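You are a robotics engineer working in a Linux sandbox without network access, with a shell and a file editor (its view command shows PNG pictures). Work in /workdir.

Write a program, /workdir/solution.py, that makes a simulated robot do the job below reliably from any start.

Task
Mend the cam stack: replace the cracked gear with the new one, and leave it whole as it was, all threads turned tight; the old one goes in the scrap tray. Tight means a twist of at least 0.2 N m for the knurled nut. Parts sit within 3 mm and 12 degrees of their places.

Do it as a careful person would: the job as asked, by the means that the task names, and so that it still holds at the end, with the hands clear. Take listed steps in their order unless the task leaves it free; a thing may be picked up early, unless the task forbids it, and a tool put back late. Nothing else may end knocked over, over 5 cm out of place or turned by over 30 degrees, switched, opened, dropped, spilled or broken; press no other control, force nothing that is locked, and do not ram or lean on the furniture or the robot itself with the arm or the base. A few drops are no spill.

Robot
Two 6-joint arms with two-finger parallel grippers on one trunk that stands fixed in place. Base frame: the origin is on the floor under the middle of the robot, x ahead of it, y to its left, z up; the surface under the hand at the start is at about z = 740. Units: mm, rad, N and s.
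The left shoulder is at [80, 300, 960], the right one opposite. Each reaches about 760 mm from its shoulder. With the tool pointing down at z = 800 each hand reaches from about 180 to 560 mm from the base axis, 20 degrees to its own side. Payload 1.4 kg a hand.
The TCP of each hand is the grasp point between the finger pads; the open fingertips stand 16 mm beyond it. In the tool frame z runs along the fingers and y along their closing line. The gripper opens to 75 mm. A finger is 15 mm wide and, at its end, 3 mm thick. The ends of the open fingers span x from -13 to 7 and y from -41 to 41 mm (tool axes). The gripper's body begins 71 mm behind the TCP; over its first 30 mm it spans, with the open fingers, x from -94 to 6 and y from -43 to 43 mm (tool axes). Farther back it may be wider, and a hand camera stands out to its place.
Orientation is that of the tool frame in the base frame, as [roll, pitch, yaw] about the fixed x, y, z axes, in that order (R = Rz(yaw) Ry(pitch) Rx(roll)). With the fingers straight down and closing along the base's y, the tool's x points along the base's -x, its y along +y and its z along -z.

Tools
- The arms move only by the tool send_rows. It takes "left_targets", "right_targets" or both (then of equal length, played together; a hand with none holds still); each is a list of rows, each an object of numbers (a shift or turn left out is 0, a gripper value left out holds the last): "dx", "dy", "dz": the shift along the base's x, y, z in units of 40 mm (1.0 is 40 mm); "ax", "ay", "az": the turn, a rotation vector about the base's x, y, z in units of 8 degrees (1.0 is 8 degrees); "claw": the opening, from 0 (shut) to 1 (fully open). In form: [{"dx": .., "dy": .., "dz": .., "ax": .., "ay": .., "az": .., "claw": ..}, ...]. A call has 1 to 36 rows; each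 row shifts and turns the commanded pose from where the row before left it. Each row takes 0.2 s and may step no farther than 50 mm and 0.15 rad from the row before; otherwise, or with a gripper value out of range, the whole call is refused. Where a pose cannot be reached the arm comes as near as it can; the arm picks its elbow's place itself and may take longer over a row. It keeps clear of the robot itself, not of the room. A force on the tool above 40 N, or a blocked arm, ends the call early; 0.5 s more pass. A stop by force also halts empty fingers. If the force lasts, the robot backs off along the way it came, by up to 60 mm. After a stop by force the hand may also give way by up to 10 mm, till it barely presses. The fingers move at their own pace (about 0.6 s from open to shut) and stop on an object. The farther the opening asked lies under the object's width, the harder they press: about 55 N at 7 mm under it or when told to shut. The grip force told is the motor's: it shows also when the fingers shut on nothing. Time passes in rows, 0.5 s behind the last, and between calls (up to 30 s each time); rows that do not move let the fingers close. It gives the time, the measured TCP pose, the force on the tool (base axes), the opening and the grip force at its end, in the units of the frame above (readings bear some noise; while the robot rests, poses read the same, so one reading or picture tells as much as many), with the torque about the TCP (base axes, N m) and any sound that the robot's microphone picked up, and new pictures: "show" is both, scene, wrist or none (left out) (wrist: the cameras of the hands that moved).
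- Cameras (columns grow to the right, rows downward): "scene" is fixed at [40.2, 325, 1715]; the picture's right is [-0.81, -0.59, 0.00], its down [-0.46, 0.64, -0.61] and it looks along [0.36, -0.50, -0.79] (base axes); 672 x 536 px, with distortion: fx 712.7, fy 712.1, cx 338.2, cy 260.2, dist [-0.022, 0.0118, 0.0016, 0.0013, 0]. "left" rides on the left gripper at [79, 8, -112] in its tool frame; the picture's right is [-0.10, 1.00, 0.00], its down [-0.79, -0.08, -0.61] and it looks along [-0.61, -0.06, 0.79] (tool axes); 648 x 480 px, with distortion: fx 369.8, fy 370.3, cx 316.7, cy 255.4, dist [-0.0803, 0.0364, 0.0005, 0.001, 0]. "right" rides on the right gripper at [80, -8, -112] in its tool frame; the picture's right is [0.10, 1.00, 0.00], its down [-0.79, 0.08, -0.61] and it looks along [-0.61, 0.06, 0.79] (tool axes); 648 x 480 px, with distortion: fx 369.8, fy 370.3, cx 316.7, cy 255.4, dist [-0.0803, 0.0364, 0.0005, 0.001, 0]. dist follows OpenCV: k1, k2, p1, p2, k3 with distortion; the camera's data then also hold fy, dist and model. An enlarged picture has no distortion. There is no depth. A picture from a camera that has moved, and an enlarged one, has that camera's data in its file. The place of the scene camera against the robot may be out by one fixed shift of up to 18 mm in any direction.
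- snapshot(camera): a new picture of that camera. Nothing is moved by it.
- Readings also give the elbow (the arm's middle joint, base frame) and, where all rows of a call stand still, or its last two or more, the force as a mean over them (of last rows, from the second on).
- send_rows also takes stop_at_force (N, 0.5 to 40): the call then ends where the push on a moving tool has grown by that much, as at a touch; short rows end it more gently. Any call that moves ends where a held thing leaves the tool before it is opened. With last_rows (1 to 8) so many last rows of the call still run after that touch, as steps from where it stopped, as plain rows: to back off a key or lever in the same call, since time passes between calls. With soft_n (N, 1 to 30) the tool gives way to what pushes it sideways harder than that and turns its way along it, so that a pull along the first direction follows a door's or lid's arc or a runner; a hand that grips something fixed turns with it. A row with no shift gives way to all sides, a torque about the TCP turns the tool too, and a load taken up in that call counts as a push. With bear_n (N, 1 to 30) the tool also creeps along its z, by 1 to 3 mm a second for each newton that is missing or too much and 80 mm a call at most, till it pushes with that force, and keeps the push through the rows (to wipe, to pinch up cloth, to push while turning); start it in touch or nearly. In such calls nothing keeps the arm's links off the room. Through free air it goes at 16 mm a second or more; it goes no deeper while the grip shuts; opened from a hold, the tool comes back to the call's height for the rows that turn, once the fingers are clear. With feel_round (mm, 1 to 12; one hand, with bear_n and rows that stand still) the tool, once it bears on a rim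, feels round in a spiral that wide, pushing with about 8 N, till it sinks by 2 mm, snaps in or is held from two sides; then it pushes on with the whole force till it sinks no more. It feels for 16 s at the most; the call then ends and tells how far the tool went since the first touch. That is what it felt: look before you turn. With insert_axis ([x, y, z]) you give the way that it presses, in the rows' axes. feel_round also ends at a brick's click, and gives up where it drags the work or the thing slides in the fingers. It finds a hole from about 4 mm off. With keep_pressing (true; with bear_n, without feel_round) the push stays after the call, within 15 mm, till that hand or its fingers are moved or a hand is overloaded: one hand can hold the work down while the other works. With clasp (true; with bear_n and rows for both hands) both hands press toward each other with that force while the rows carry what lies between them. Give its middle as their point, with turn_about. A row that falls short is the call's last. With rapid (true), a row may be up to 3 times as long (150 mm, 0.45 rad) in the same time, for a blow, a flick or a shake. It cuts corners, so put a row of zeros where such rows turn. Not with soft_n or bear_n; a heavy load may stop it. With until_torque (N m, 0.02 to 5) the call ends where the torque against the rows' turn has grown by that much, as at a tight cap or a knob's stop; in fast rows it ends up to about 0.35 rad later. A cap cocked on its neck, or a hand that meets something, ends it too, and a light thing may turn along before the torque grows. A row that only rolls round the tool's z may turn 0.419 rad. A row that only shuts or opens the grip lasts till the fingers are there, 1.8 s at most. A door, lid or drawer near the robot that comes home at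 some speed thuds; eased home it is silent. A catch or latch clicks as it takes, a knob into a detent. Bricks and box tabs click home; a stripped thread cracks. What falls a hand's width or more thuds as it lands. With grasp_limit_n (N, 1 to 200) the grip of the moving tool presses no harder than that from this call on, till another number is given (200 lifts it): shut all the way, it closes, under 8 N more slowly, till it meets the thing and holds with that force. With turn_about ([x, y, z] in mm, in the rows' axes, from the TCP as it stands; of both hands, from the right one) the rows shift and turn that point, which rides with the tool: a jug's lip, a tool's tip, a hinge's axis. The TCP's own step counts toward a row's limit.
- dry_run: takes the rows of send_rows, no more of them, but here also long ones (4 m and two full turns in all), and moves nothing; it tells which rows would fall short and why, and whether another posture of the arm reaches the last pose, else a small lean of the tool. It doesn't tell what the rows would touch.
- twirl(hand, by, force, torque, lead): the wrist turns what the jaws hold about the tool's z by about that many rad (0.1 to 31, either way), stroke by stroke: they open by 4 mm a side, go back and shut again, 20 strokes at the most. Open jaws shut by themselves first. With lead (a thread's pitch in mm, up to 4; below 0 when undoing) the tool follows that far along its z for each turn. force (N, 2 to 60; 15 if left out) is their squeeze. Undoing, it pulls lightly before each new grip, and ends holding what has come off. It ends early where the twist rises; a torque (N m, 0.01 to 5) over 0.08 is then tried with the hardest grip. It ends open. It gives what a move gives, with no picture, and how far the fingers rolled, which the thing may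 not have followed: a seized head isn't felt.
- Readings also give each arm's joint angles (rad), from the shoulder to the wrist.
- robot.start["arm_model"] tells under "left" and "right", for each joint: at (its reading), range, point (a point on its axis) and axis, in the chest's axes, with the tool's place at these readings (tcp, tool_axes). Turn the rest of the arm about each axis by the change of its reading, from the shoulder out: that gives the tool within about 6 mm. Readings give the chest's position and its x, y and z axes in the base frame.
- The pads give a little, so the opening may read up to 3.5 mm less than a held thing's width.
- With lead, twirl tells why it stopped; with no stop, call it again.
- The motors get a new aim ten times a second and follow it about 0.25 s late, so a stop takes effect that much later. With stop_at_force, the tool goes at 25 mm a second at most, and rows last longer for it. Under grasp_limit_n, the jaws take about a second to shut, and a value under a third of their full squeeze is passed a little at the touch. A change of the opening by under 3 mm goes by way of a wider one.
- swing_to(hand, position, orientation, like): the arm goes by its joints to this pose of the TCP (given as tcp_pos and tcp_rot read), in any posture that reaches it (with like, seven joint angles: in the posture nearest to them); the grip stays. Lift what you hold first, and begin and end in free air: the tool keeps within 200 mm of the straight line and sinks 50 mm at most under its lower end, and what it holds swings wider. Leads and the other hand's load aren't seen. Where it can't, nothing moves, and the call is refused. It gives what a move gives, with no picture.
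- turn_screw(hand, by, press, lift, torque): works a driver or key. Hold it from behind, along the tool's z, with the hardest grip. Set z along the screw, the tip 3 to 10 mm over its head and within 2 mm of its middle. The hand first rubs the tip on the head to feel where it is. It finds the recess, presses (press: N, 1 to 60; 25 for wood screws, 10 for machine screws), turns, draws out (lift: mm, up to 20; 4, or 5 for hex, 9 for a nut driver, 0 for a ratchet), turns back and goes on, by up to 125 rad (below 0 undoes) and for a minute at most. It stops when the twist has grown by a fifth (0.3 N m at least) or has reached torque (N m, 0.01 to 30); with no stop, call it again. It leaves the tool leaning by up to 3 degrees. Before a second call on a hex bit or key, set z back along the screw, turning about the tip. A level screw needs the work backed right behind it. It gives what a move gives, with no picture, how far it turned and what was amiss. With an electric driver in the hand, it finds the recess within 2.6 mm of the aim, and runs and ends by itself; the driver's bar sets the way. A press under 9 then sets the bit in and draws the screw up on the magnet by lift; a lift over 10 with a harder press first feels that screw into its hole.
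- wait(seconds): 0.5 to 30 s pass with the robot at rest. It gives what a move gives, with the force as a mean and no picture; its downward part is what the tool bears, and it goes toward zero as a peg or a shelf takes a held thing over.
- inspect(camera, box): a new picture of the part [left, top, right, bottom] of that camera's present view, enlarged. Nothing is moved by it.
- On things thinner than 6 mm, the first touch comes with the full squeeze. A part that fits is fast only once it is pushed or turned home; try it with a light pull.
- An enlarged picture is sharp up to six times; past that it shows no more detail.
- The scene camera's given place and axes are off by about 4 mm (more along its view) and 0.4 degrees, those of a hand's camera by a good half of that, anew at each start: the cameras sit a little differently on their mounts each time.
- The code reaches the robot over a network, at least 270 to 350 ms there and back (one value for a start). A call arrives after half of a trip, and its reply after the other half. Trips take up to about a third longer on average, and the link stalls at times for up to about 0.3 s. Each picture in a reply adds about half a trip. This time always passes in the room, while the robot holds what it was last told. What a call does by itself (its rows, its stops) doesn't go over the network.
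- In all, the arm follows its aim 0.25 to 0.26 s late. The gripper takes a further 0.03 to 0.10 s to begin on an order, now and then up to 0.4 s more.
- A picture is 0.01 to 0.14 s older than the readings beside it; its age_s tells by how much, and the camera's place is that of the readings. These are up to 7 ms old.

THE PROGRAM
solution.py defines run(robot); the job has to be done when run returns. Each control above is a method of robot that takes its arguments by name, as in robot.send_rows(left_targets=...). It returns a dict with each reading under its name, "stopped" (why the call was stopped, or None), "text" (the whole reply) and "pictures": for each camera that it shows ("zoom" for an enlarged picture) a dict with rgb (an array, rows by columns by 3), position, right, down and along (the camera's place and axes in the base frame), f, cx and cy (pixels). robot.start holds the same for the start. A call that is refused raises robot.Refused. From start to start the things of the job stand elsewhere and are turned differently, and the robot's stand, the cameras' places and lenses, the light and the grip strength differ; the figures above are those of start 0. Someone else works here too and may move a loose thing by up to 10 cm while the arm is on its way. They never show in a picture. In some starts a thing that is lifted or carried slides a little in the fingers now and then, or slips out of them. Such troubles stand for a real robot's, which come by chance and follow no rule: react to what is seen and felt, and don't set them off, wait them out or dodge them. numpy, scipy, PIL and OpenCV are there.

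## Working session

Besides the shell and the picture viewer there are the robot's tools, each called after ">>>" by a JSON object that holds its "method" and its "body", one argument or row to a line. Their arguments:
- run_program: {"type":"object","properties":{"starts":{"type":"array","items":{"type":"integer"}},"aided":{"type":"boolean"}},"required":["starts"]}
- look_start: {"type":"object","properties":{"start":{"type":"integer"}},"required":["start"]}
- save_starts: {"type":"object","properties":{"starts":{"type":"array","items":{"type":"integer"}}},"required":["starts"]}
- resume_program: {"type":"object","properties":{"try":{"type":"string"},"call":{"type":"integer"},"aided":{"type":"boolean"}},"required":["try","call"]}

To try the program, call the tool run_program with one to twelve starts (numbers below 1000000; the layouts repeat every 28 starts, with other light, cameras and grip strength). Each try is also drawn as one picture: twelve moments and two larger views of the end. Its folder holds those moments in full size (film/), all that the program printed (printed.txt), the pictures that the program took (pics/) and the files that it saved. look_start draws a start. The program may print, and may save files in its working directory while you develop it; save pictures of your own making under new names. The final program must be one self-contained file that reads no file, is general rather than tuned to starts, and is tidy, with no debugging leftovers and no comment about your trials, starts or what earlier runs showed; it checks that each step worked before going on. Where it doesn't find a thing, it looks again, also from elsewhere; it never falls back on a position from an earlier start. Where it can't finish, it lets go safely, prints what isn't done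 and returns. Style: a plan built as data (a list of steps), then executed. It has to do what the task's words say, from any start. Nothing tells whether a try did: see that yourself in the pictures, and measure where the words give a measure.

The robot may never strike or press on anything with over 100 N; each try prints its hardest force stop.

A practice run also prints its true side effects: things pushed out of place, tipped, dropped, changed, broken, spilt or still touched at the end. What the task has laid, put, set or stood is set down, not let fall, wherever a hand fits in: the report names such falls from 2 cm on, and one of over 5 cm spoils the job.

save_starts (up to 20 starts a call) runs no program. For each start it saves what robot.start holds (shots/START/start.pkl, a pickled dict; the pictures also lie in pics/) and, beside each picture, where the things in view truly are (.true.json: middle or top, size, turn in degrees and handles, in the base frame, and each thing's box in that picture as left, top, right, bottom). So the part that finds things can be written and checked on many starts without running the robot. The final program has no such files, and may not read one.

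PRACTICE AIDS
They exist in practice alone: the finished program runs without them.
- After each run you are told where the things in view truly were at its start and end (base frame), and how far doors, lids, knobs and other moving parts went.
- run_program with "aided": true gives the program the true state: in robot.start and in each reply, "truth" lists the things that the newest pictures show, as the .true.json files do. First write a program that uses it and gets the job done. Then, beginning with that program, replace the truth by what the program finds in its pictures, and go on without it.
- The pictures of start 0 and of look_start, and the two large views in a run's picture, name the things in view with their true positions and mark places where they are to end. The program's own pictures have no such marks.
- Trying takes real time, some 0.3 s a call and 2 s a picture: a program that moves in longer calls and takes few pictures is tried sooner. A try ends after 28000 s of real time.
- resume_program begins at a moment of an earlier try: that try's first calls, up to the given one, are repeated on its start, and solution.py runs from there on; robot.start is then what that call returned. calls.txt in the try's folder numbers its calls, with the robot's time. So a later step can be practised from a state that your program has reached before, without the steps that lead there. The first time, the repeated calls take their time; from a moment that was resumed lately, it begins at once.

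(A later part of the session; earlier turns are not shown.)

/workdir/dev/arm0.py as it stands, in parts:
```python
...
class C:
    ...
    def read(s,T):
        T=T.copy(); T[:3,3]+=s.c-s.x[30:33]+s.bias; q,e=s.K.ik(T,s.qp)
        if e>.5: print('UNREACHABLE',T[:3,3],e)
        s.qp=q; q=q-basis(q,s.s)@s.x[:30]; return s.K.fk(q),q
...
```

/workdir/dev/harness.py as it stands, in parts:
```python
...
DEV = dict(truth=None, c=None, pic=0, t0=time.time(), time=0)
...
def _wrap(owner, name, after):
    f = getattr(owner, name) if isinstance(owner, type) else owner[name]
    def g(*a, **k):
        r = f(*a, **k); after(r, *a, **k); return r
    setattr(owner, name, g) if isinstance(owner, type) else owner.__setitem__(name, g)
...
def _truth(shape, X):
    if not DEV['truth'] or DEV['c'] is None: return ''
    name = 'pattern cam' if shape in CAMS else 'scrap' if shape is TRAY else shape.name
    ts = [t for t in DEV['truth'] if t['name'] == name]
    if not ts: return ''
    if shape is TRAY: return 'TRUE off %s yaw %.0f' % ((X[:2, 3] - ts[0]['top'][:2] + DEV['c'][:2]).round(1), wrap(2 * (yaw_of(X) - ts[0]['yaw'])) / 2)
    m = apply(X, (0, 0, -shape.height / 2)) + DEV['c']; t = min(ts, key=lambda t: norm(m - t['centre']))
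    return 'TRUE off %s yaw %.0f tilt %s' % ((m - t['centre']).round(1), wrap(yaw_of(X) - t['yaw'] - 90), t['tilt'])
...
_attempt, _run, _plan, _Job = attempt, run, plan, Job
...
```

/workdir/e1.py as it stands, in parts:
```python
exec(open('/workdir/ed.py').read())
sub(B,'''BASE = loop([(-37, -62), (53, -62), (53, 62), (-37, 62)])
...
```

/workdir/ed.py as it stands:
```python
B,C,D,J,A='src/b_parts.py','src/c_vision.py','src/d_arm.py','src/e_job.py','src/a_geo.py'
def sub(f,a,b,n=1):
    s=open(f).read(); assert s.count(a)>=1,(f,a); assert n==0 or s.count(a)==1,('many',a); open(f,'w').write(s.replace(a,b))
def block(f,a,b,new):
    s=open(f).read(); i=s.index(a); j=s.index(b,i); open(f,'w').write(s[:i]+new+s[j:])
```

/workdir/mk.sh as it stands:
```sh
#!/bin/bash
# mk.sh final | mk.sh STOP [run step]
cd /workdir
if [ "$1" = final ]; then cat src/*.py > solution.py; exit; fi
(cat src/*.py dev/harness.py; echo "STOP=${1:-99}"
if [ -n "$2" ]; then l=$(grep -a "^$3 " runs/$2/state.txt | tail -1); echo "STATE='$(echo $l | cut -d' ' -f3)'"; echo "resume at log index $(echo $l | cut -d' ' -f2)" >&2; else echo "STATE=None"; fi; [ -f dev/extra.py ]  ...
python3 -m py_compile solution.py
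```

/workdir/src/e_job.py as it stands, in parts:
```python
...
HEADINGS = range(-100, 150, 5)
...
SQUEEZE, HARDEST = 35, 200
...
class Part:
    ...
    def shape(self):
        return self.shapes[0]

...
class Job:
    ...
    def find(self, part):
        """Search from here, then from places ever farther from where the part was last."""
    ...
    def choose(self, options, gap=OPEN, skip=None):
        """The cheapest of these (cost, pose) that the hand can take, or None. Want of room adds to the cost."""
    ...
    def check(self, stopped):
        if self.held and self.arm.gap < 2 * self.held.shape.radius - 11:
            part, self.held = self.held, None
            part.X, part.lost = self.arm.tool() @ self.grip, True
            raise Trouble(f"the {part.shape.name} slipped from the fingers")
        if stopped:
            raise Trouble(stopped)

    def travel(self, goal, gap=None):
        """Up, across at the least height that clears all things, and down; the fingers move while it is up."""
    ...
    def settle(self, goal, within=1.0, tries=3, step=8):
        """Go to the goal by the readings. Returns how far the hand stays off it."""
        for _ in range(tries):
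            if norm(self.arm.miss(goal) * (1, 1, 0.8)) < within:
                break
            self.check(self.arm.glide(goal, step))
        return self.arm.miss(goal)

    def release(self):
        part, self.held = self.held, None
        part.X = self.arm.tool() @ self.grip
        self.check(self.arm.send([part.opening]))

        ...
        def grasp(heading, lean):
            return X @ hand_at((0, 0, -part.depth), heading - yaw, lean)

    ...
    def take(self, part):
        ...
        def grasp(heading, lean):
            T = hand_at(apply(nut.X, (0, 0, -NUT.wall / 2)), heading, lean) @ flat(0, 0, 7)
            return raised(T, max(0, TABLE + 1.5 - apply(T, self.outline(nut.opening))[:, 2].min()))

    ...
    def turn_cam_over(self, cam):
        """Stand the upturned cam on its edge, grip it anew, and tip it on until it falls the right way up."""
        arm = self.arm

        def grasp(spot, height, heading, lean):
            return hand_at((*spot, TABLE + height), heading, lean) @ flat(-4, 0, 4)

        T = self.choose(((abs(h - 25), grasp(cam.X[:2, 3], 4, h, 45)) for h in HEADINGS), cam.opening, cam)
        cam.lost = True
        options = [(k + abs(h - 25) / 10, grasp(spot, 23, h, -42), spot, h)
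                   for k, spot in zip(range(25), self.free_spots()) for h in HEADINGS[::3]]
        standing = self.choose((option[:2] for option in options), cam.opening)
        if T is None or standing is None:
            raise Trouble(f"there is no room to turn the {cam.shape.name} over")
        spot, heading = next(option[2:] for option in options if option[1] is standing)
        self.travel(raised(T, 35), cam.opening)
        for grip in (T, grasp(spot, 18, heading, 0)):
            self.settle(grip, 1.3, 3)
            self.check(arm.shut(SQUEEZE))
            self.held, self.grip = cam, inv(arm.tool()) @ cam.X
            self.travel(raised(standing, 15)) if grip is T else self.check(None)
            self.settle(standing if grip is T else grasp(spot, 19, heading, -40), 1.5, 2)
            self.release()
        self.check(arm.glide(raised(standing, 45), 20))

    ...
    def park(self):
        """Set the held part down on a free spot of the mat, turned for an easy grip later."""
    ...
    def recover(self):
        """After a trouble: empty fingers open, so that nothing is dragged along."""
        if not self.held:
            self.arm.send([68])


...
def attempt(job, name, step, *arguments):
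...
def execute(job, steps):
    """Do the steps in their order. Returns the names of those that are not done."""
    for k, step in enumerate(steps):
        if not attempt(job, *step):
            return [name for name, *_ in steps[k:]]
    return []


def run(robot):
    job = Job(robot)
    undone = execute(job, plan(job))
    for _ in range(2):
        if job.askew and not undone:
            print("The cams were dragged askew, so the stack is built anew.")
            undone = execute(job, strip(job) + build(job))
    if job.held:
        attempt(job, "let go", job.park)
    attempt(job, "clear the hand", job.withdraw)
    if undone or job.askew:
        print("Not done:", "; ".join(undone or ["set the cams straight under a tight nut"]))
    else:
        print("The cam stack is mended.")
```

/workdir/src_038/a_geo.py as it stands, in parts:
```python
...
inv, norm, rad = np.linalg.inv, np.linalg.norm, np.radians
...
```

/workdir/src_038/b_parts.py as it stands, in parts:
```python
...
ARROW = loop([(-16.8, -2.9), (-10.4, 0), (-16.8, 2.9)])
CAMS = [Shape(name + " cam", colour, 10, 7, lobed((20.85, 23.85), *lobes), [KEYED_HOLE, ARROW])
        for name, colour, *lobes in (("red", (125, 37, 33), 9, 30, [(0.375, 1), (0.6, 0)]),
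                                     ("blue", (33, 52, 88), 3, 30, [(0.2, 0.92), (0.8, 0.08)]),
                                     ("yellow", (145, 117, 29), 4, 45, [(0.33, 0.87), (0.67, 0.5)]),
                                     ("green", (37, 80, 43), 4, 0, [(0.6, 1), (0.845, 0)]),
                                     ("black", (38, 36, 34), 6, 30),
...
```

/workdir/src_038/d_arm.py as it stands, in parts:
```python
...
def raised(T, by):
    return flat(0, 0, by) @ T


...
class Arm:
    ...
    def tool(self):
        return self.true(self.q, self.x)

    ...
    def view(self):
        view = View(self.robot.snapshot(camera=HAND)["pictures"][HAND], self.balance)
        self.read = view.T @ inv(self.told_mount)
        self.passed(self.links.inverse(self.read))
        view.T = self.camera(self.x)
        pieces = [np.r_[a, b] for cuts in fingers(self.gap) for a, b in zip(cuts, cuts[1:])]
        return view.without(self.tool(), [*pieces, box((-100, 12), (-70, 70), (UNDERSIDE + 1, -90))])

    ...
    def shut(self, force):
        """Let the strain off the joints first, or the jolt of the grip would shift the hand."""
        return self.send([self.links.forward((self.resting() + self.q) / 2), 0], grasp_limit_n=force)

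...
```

```bash
cd /workdir; cat src/d_arm.py; diff src_038/c_vision.py src/c_vision.py; diff src_035/d_arm.py src/d_arm.py; cat tmp/extra_forced.py; cat tmp/arrow.py
```

```text
# ---------------------------------------------------------------- the arm

HAND, IDLE_HAND = "right", "left"
TIP = np.array([0, 0, 16.0])


class Trouble(Exception):
    """Something went wrong that a new attempt may mend."""


def hand_at(p, heading, lean):
    """The tool's pose with the middle of the fingertips at p."""
    R = hand_axes(heading, lean)
    return pose(p - R @ TIP, R)


def raised(T, by):
    return flat(0, 0, by) @ T


def tip_height(T):
    return apply(T, TIP)[2]


def heading_of(T):
    return wrap(yaw_of(T) + 180)


class Arm:
    """One arm, moved in the stack's frame. From its pictures it learns how its readings err.

    The errors x are those of a Kalman filter. For each joint: an offset, a slope and a bow over its
    angle, its play, and a rest that fades as it moves. Then the shift to the stack's frame, and a
    nudge to the camera's mount."""
    MIDDLE = rad([25, 40, 70, 70, 90, 30])
    SPREAD = np.r_[0.03, 0.03, 0.04, 0.04, 0.02, 0.02, [0.02] * 5, 0.01, [0.015] * 5, 0.01,
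                   0.002, 0.001, 0.001, 0.001, 0.002, 0.002, [0.002] * 6, 200, 200, 2, [0.4] * 3, [0.003] * 3]
    REST = slice(24, 30)
    STICKING = np.array([1.2, 6.0, 3.0, 1.8, 2.0, 2.8]) / 1000

    def __init__(self, robot):
        self.robot, self.links = robot, Links(robot.start, HAND)
        self.x, self.P = np.zeros(len(self.SPREAD)), np.diag(self.SPREAD ** 2)
        self.x[18], self.x[30:32] = -0.004, (-450, 100)
        self.q, self.side, self.strain = self.MIDDLE, np.zeros(6), np.zeros(6)
        self.note(robot.start)
        self.aim = self.read
        picture = robot.start["pictures"][HAND]
        self.balance = colour_balance(picture["rgb"])
        view = View(picture, self.balance)
        self.told_mount, self.mount = inv(self.read) @ view.T, fit_mount(view)

    def note(self, reply):
        self.gap, self.twist = reply[HAND + "_finger_gap"], reply[HAND + "_torque"][2]
        self.read = pose(reply[HAND + "_tcp_pos"], euler(np.degrees(reply[HAND + "_tcp_rot"])))
        self.passed(self.links.inverse(self.read))

    def passed(self, q):
        fade = np.exp(-norm(q - self.q) / 0.5)
        self.side, self.q = np.clip(self.side + (q - self.q) / 0.004, -1, 1), q
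        self.x[self.REST] *= fade
        self.P[self.REST] *= fade
        self.P[:, self.REST] *= fade
        self.P[self.REST, self.REST] += np.diag(self.SPREAD[self.REST] ** 2) * (1 - fade ** 2)

    def errors(self, q, x):
        d = q - self.MIDDLE
        terms = [np.ones(6), np.r_[d[:5], np.sin(d[5])], np.r_[d[:5] ** 2, 1 - np.cos(d[5])], self.side, np.ones(6)]
        return (terms * x[:30].reshape(5, 6)).sum(0)

    def true(self, q, x):
        return pose(x[30:33]) @ self.links.forward(q + self.errors(q, x))

    def tool(self):
        return self.true(self.q, self.x)

    def camera(self, x):
        return nudged(self.true(self.q, x) @ self.mount, x[33:])

    def joints(self, T):
        """What the joints read when the tool truly is at T."""
        q = self.links.inverse(pose(-self.x[30:33]) @ T)
        return q - self.errors(q - self.errors(q, self.x), self.x)

    def reading(self, T):
        return self.links.forward(self.joints(T))

    def reaches(self, T):
        """Within the joints' ranges and clear of the trunk, which needs more room the more the tool leans."""
        q = self.joints(T)
        read = self.links.forward(q)
        nearest = np.interp(180 - tilt_of(read), (0, 10, 33), (228, 286, 332))
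        return self.links.margin(q) > 4 and apply(read, TIP)[0] > nearest

    def eased(self, T):
        """The joints for T; where that is too far off, the tool leans outward about its tips."""
        tip = apply(T, TIP)
        x, y, _ = tip - self.links.base - self.x[30:33]
        for lean in rad(np.arange(0, 31, 3)):
            q = self.joints(pose(tip, turn(lean * np.array([y, -x, 0]) / np.hypot(x, y))) @ pose(-tip) @ T)
            if np.array_equal(q[1:4], self.links.within(q)[1:4]):
                break
        return self.links.within(q)

    def view(self):
        view = View(self.robot.snapshot(camera=HAND)["pictures"][HAND], self.balance)
        self.read = view.T @ inv(self.told_mount)
        self.passed(self.links.inverse(self.read))
        view.T = self.camera(self.x)
        pieces = [np.r_[a, b] for cuts in fingers(self.gap) for a, b in zip(cuts, cuts[1:])]
        return view.without(self.tool(), [*pieces, box((-100, 12), (-70, 70), (UNDERSIDE + 1, -90))])

    def learn(self, view, fit, X, spread, trusted=False):
        """Take in that a thing which stands at X, to within spread, was seen as in this fit."""
        seen = inv(view.T) @ fit.X

        def miss(x):
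            return offset(X, self.camera(x) @ seen)

        y, J = miss(self.x), jacobian(miss, self.x, self.SPREAD / 1000)
        S = J @ self.P @ J.T + 2 * fit.cov + np.diag(np.square(spread))
        surprise = y @ np.linalg.solve(S, y)
        if surprise < 18 or trusted:
            gain = self.P @ J.T @ inv(S * max(1, surprise / 16))
            self.x, self.P = self.x - gain @ y, self.P - gain @ J @ self.P
            view.T[:] = self.camera(self.x)
            fit.X = view.T @ seen

    def send(self, way, **options):
        """Lead the aim along a way of poses as read and of openings. Returns why it stopped, if it did."""
        rows, passes = [], []
        for T in way:
            if np.isscalar(T):
                rows.append({"claw": min(T / OPEN, 1.0)})
                continue
            q = self.links.within(self.links.inverse(T))
            T = self.links.forward(q)
            shift, swing = T[:3, 3] - self.aim[:3, 3], turn_of(T[:3, :3] @ self.aim[:3, :3].T)
            count = int(max(norm(shift) / 48, norm(swing) / (0.42 if options.get("rapid") else 0.145))) + 1
            row = dict(zip(("dx", "dy", "dz", "ax", "ay", "az"), (np.r_[shift / 40, swing / rad(8)] / count).tolist()))
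            rows += [row] * count
            passes.append(q)
            self.strain = np.clip(self.strain + (q - self.links.inverse(self.aim)) / self.STICKING, -1, 1)
            self.aim = T
        rows.append({})
        for first in range(0, len(rows), 36):
            reply = self.robot.send_rows(**{HAND + "_targets": rows[first:first + 36]}, **options)
            stopped = reply["stopped"] or next((key for key in reply if "out of reach" in key), None)
            if stopped:
                self.note(reply)
                self.aim, self.strain = self.read, np.zeros(6)
                return stopped
        for q in passes[:-2]:
            self.passed(q)
        self.note(reply)
        creep = self.read[:3, 3] - self.links.forward(self.resting())[:3, 3]
        self.aim = pose(0.12 * np.clip(creep, -3, 3)) @ self.aim

    def resting(self):
        """Where the aim should leave the joints. The robot's own aim creeps, so each move corrects this one."""
        return self.links.inverse(self.aim) - self.STICKING * self.strain

    def glide(self, goal, step=10.0):
        """Straight to the goal, by step mm a row. The joints stick, so each is aimed somewhat beyond it."""
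        q = self.joints(goal)
        need = np.clip((q - self.q) / 0.002, -1, 1)
        lead = self.links.inverse(self.aim) - self.q + self.STICKING * (need - abs(need) * self.strain)
        beyond = offset(self.links.forward(q), self.links.forward(q + lead))
        end = self.links.forward(q + lead / max(1, norm(beyond[:3]) / 16, norm(beyond[3:]) / 0.05))
        count = int(norm(end[:3, 3] - self.aim[:3, 3]) / step) + 1
        return self.send([between(self.aim, end, (k + 1) / count) for k in range(count)])

    def shut(self, force):
        """Let the strain off the joints first, or the jolt of the grip would shift the hand."""
        return self.send([self.links.forward((self.resting() + self.q) / 2), 0], grasp_limit_n=force)

    def miss(self, goal):
        return goal[:3, 3] - self.tool()[:3, 3]
274a275,281
> def arrow_contrast(view, X):
>     """How far the arrow of a cam at X stands out from its face, as a logarithm. The underside has none."""
>     points = np.array([[(-15.7, 0, 0), (-14.5, 0, 0), (-13.3, 0, 0)], [(-15, -7, 0), (-15, 7, 0), (-11, 9, 0)]])
>     arrow, face = np.log(view.colours(view.pixels(X, points)).mean(2) + 5)
>     return abs(arrow - np.median(face)).min()
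> 
> 
157a158,163
>         creep = self.read[:3, 3] - self.links.forward(self.resting())[:3, 3]
>         self.aim = pose(0.12 * np.clip(creep, -3, 3)) @ self.aim
> 
>     def resting(self):
>         """Where the aim should leave the joints. The robot's own aim creeps, so each move corrects this one."""
>         return self.links.inverse(self.aim) - self.STICKING * self.strain
171,172c177
<         q = (self.links.inverse(self.aim) - self.STICKING * self.strain + self.q) / 2
<         return self.send([self.links.forward(q), 0], grasp_limit_n=force)
---
>         return self.send([self.links.forward((self.resting() + self.q) / 2), 0], grasp_limit_n=force)
_tighten = Job.tighten
def tighten(job):
    _tighten(job)
    if not DEV.get('forced'):
        DEV['forced'] = True
        job.close_on_nut(0, 8, HARDEST); job.stroke(0, 40, 8, 0); print('FORCED', _tr()); _tighten(job)
Job.tighten = tighten
_run0 = _run
def _run(robot):
    global plan
    if int(robot.start['right_tcp_pos'][0] * 10 + robot.start['right_tcp_pos'][1] * 10) % 3: DEV['forced'] = True
    _run0(robot)
import pickle,glob,sys
exec(open('solution.py').read())
np.set_printoptions(precision=2,suppress=True,linewidth=220)
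if len(sys.argv)<2:
  for lean,h in ((45,4),(47,4),(-42,23),(-45,23),(-40,19),(0,18)):
    T=hand_at((0,0,h),0,lean)@flat(-4,0,4); F=np.reshape(fingers(50),(-1,3))
    print(lean,'body',apply(T,HAND_BODY)[:,2].min().round(1),'finger',apply(T,F)[:,2].min().round(1),'given body',apply(T,(-94,0,-71))[2].round(1))
res={}
for f in sorted(glob.glob('runs/%s_start*/log.pkl'%(sys.argv[1] if len(sys.argv)>1 else '03[17]'))):
    L=pickle.load(open(f,'rb'))
    for i,l in enumerate(L):
        for name,X,spread,a,r in l.get('measures',[]):
            if name.endswith(' cam') and tuple(spread)==RESTING and r is not None and l['gap']>55:
                p=dict(l['r']['pictures']['right']); p['rgb']=cv2.imread(f.replace('log.pkl','i%04d.png'%i))[:,:,::-1]
                v=View(p,l['balance']); v.T=l['cam']
                ts=[t for t in l['r']['truth'] if t['name']=='pattern cam']
                c=np.array([t for t in L[0]['r']['truth'] if t['name']=='cracked gear'][0]['centre'])*[1,1,0]
                t=min(ts,key=lambda t:norm(r[:3,3]+c-t['centre']))
                res.setdefault((name,t['tilt']>90),[]).append((arrow_contrast(v,r),f[5:17],i))
for k,v in sorted(res.items()): v.sort(); print(k,len(v),[(round(float(a),2),b,c) for a,b,c in v[:3]],'med %.2f'%v[len(v)//2][0],[(round(float(a),2),b,c) for a,b,c in v[-2:]])
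```

```bash
cd /workdir; cat src/a_geo.py src/b_parts.py
```

```text
from copy import copy
from dataclasses import dataclass

import cv2
import numpy as np
from scipy.spatial.transform import Rotation

inv, norm, rad = np.linalg.inv, np.linalg.norm, np.radians


# ---------------------------------------------------------------- geometry

def pose(p=(0, 0, 0), R=np.eye(3)):
    T = np.eye(4)
    T[:3, :3], T[:3, 3] = R, p
    return T


def turn(v):
    return cv2.Rodrigues(np.array(v, float))[0]


def turn_of(R):
    return Rotation.from_matrix(R).as_rotvec()


def euler(degrees):
    return Rotation.from_euler("xyz", degrees, degrees=True).as_matrix()


def apply(T, P):
    return np.asarray(P, float) @ T[:3, :3].T + T[:3, 3]


def nudged(T, d):
    """T shifted by d[:3] and turned by d[3:], both in its own axes."""
    return T @ pose(d[:3], turn(d[3:]))


def offset(A, B):
    """The nudge that takes A to B."""
    D = inv(A) @ B
    return np.r_[D[:3, 3], turn_of(D[:3, :3])]


def wrap(degrees):
    return (degrees + 180) % 360 - 180


def flat(x, y, z, yaw=0):
    return pose((x, y, z), euler((0, 0, yaw)))


def yaw_of(T):
    return np.degrees(np.arctan2(T[1, 0], T[0, 0]))


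def tilt_of(T):
    return np.degrees(np.arccos(np.clip(T[2, 2], -1, 1)))


def hand_axes(heading, lean):
    """Fingers down, the camera looking along heading, the fingertips leaning that way by lean."""
    return euler((0, -lean, heading)) @ np.diag([-1.0, 1, -1])


def between(A, B, share):
    return pose(A[:3, 3] + share * (B[:3, 3] - A[:3, 3]),
                turn(share * turn_of(B[:3, :3] @ A[:3, :3].T)) @ A[:3, :3])


def jacobian(f, x, steps):
    y = f(x)
    return np.array([(f(x + d) - y) / s for d, s in zip(np.diag(steps), steps)]).T


class Links:
    """Kinematics of one arm: a swivel, three parallel joints, a side joint and a roll."""
    JOINTS = [0, 1, 3, 4, 5, 6]

    def __init__(self, start, hand):
        model = start["arm_model"][hand]
        q, self.range, point = (np.array(model[k])[self.JOINTS] for k in ("at", "range", "point"))
        self.base = np.round(start["chest position"]) + [*point[0, :2], point[1, 2]]
        plane = (point - [*point[0, :2], point[1, 2]]) @ turn((0, 0, q[0]))
        upper, fore = np.diff(plane[1:4, ::2], axis=0)
        self.shoulder, self.upper, self.fore = plane[1, 0], norm(upper), norm(fore)
        self.bend = np.arctan2(*fore) - q[1] - q[2]
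        self.wrist = (plane[4, ::2] - plane[3, ::2]) @ [np.sin(q[1:4].sum()), np.cos(q[1:4].sum())]
        self.tool = np.zeros(3)
        T = self.forward(q)
        self.tool = (np.round(start["chest position"]) + model["tcp"] - T[:3, 3]) @ T[:3, :3]

    def forward(self, q):
        a = np.array([q[1], q[1] + q[2] + self.bend, q[1] + q[2] + q[3]])
        lengths = np.array([self.upper, self.fore, self.wrist])
        swivel = turn((0, 0, q[0]))
        R = swivel @ turn((0, a[2], 0)) @ turn((q[4] - np.pi / 2, 0, 0)) @ turn((0, 0, q[5]))
        wrist = swivel @ [self.shoulder + lengths @ np.sin(a), 0, lengths @ np.cos(a)]
        return pose(self.base + wrist + R @ self.tool, R)

    def inverse(self, T):
        """The joint angles with the elbow up; a pose too far off gives a straight arm."""
        w = T[:3, 3] - T[:3, :3] @ self.tool - self.base
        swivel = np.arctan2(w[1], w[0])
        R = turn((0, 0, -swivel)) @ T[:3, :3]
        pitch = np.arctan2(R[0, 2], R[2, 2]) % (2 * np.pi)
        u = np.hypot(w[0], w[1]) - self.shoulder - self.wrist * np.sin(pitch)
        v = w[2] - self.wrist * np.cos(pitch)
        elbow = np.arccos(np.clip((u * u + v * v - self.upper ** 2 - self.fore ** 2)
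                                  / (2 * self.upper * self.fore), -1, 1))
        lift = np.arctan2(u, v) - np.arctan2(self.fore * np.sin(elbow),
                                             self.upper + self.fore * np.cos(elbow))
        return np.array([swivel, lift, elbow - self.bend, pitch - lift - elbow + self.bend,
                         np.pi / 2 - np.arcsin(R[1, 2]), np.arctan2(R[1, 0], R[1, 1])])

    def margin(self, q):
        """Degrees left before a joint's end or a straight elbow."""
        return np.degrees(min(*(q - self.range[:, 0]), *(self.range[:, 1] - q), q[2] + self.bend - 0.35))

    def within(self, q):
        low, high = self.range[:, 0] + rad(2.5), self.range[:, 1] - rad(2.5)
        low[2] = 0.39 - self.bend
        return np.clip(q, low, high)


# ---------------------------------------------------------------- the kit
# The stack's frame has the base's axes, its origin on the floor under the shaft, the key toward -x.
# A part's frame lies in the middle of its top face, its keyway toward -x.

TABLE, TRAY_FLOOR, BASE_TOP, BOSS, POST_TOP = 740.0, 744.0, 748.0, 774.0, 794.0
KEY_TOP, SHOULDER, THREAD_TOP, STUD_TOP = 848.0, 858.0, 865.0, 873.0
PITCH = 1.25
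KIT_BORDER, RIGHT_BORDER = 240.0, -350.0
MAT, METAL = np.array([124.0, 139.0, 111.0]), (160, 156, 150)


def loop(points, z=0.0):
    """A closed line in a level plane, with its inside to the left."""
    return np.c_[points, np.full(len(points), z)]


def circle(radius, z=0.0, count=60):
    angles = np.arange(count) * 2 * np.pi / count
    return loop(np.c_[np.cos(angles) * radius, np.sin(angles) * radius], z)


def oblong(x, y, corner):
    ring = circle(1, count=24) @ turn((0, 0, -0.13))
    return corner * ring + np.sign(ring) * (x - corner, y - corner, 0)


def lobed(radii, lobes, phase=0.0, profile=()):
    """A rim that goes from each lobe (0, 1) down to the next hollow (1, 0) by the profile's points."""
    angles = np.arange(0, 360, 0.5)
    share = np.interp(abs(wrap((angles - phase) * lobes)) / 180, *zip((0, 1), *profile, (1, 0)))
    return circle(np.interp(share, (0, 1), radii), count=len(angles))


def box(x, y, z):
    return np.array([(a, b, c) for a in x for b in y for c in z], float)


def tube(radius, low, high):
    return np.r_[circle(radius, low, 16), circle(radius, high, 16)]


def sampled(line, step):
    """Points along an open line, and its direction at each."""
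    along = np.r_[0, np.cumsum(norm(np.diff(line, axis=0), axis=1))]
    s = np.arange(step / 2, along[-1], step)
    P, before, after = (np.array([np.interp(s + d, along, c) for c in line.T]).T for d in (0, -step / 3, step / 3))
    return P, (after - before) / norm(after - before, axis=1)[:, None]


def closed(line):
    return np.r_[line, line[:1]]


@dataclass(eq=False)
class Shape:
    """A flat thing: its colour in half shade, how deep its wall shows, the rim of its top, the holes and
    marks on it, and how far it may swing round when it is handled."""
    name: str
    colour: tuple
    height: float
    wall: float
    rim: np.ndarray
    marks: list
    period: float = 360
    yaw_step: float = 3
    swing: float = 15
    shine: float = 0.9

    @property
    def radius(self):
        return norm(self.rim, axis=1).max()

    @property
    def body(self):
        return tube(self.radius + 1, -self.height, 0)

    def edges(self, eye):
        """Points on the edges that show from there, and their directions."""
        step = self.radius / 40
        P, D = sampled(closed(self.rim), step)
        foot = P - (0, 0, self.wall)
        sight = (eye - foot)[:, :2] / norm((eye - foot)[:, :2], axis=1)[:, None]
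        near = (sight[:, 0] * D[:, 1] - sight[:, 1] * D[:, 0] > 0.3) & ((foot[:, :2] * sight).sum(1) > 0)
        near &= self.wall > 0
        lines = [(P, D), (foot[near], D[near]), *(sampled(closed(mark[::-1]), step) for mark in self.marks)]
        return [np.concatenate(column) for column in zip(*lines)]


BASE = loop([(-37, -62), (53, -62), (53, 62), (-37, 62)])
WORM = [*(box((28, 44), ends, (BASE_TOP, POST_TOP)) for ends in ((-43, -29), (29, 43))),
        *(apply(pose((36, 0, 782), euler((90, 0, 0))), tube(r, -half, half)) for r, half in ((9, 16), (4.5, 51)))]
KEYED_HOLE = loop([(-5.9, -2.7), *np.roll(circle(6.5)[:, :2], 25, 0)[:51], (-5.9, 2.7), (-9.3, 2.7), (-9.3, -2.7)])
ARROW = loop([(-16.8, -2.9), (-10.4, 0), (-16.8, 2.9)])

CAMS = [Shape(name + " cam", colour, 10, 7, lobed((20.85, 23.85), *lobes), [KEYED_HOLE, ARROW])
        for name, colour, *lobes in (("red", (125, 37, 33), 9, 30, [(0.375, 1), (0.6, 0)]),
                                     ("blue", (33, 52, 88), 3, 30, [(0.2, 0.92), (0.8, 0.08)]),
                                     ("yellow", (145, 117, 29), 4, 45, [(0.33, 0.87), (0.67, 0.5)]),
                                     ("green", (37, 80, 43), 4, 0, [(0.6, 1), (0.845, 0)]),
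                                     ("black", (38, 36, 34), 6, 30),
                                     ("orange", (132, 64, 26), 5, 54, [(0.44, 1), (0.555, 0)]))]
OLD_GEAR, NEW_GEAR = (Shape(name, colour, 16, 12, lobed((24, 26), 40), [KEYED_HOLE], yaw_step=1.5, swing=4)
                      for name, colour in (("cracked gear", (95, 72, 39)), ("new gear", (165, 160, 147))))
PLATE = Shape("pressure plate", (115, 111, 103), 8, 0, circle(16.8, -1.15, 360), [circle(7, -0.3, 360)],
              yaw_step=360, shine=1.0)
NUT = Shape("knurled nut", (95, 72, 19), 15, 9.7, lobed((12, 13), 20), [circle(4.25)], period=18, shine=1.5)
HUB = 8.0
NUT_BODY = np.r_[tube(12.8, -NUT.wall, 0), circle(HUB, -NUT.height, 16)]
TRAY = Shape("scrap tray", (165, 48, 43), 22, 22, oblong(54, 44, 8), [], period=180)
```

```bash
cd /workdir; cat > tmp/p.py <<'EOF'
exec(open('/workdir/ed.py').read())
sub(J, '''        T = self.choose(((abs(h - 25), grasp(cam.X[:2, 3], 4, h, 45)) for h in HEADINGS), cam.opening, cam)
''', '''        def close_at(T):
            self.settle(T, 1.3, 3)
            self.check(arm.shut(SQUEEZE))
            self.held, self.grip = cam, inv(arm.tool()) @ cam.X

        T = self.choose(((abs(h - 25), grasp(cam.X[:2, 3], 4, h, 45)) for h in HEADINGS), cam.opening, cam)
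''')
sub(J, '''        for grip in (T, grasp(spot, 18, heading, 0)):
            self.settle(grip, 1.3, 3)
            self.check(arm.shut(SQUEEZE))
            self.held, self.grip = cam, inv(arm.tool()) @ cam.X
            self.travel(raised(standing, 15)) if grip is T else self.check(None)
            self.settle(standing if grip is T else grasp(spot, 19, heading, -40), 1.5, 2)
            self.release()
''', '''        close_at(T)
        self.travel(raised(standing, 15))
        self.settle(standing, 1.5, 2)
        self.release()
        close_at(grasp(spot, 18, heading, 0))
        self.settle(grasp(spot, 19, heading, -40), 1.5, 2)
        self.release()
''')
sub(D, '''(0, 10, 33), (228, 286, 332))''', '''(0, 10, 33, 45), (228, 286, 332, 356))''')
EOF
python3 tmp/p.py
cat > dev/extra.py <<'EOF'

def _cams():
    return ' | '.join('%s t%d' % ((np.array(t['centre']) - DEV['c']).round(0), t['tilt']) for t in DEV['truth'] or [] if t['name'] == 'pattern cam' and t['centre'][2] < 785)
_wrap(globals(), 'arrow_contrast', lambda r, v, X: print('     ARROW %.2f' % r, _truth(CAMS[0], X)))
def _rel(r, job):
    if DEV.get('flip'):
        job.arm.view(); print('FLIP rel', job.arm.tool()[:2, 3].round(0), _cams())
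_wrap(Job, 'release', _rel)
_tco = Job.turn_cam_over
def turn_cam_over(job, cam):
    DEV['flip'] = True; print('FLIP', cam.shape.name, cam.X[:3, 3].round(0))
    try: _tco(job, cam)
    finally:
        DEV['flip'] = False; job.arm.view(); print('FLIP end', _cams())
Job.turn_cam_over = turn_cam_over
def _run(robot):
    job = Job(robot); P = _plan(job)
    if execute(job, P[:10]): return
    for k, cam in ((20, job.cams[5]), (19, job.cams[4]), (18, job.cams[3])):
        try:
            if cam.lost: job.find(cam)
            job.turn_cam_over(cam)
        except Trouble as t: print('flip:', t); job.recover()
        if job.held: attempt(job, 'let go', job.park)
        def up(cam=cam):
            for _ in range(4):
                job.take(cam); print('TAKEN upturned', cam.upturned, _cams())
                job.park()
                if not cam.upturned: return
                job.turn_cam_over(cam)
        attempt(job, 'right it', up)
    print('UNDONE', execute(job, P[18:21]))
    attempt(job, "clear the hand", job.withdraw)
EOF
./mk.sh 99
```

```text
(no output)
```

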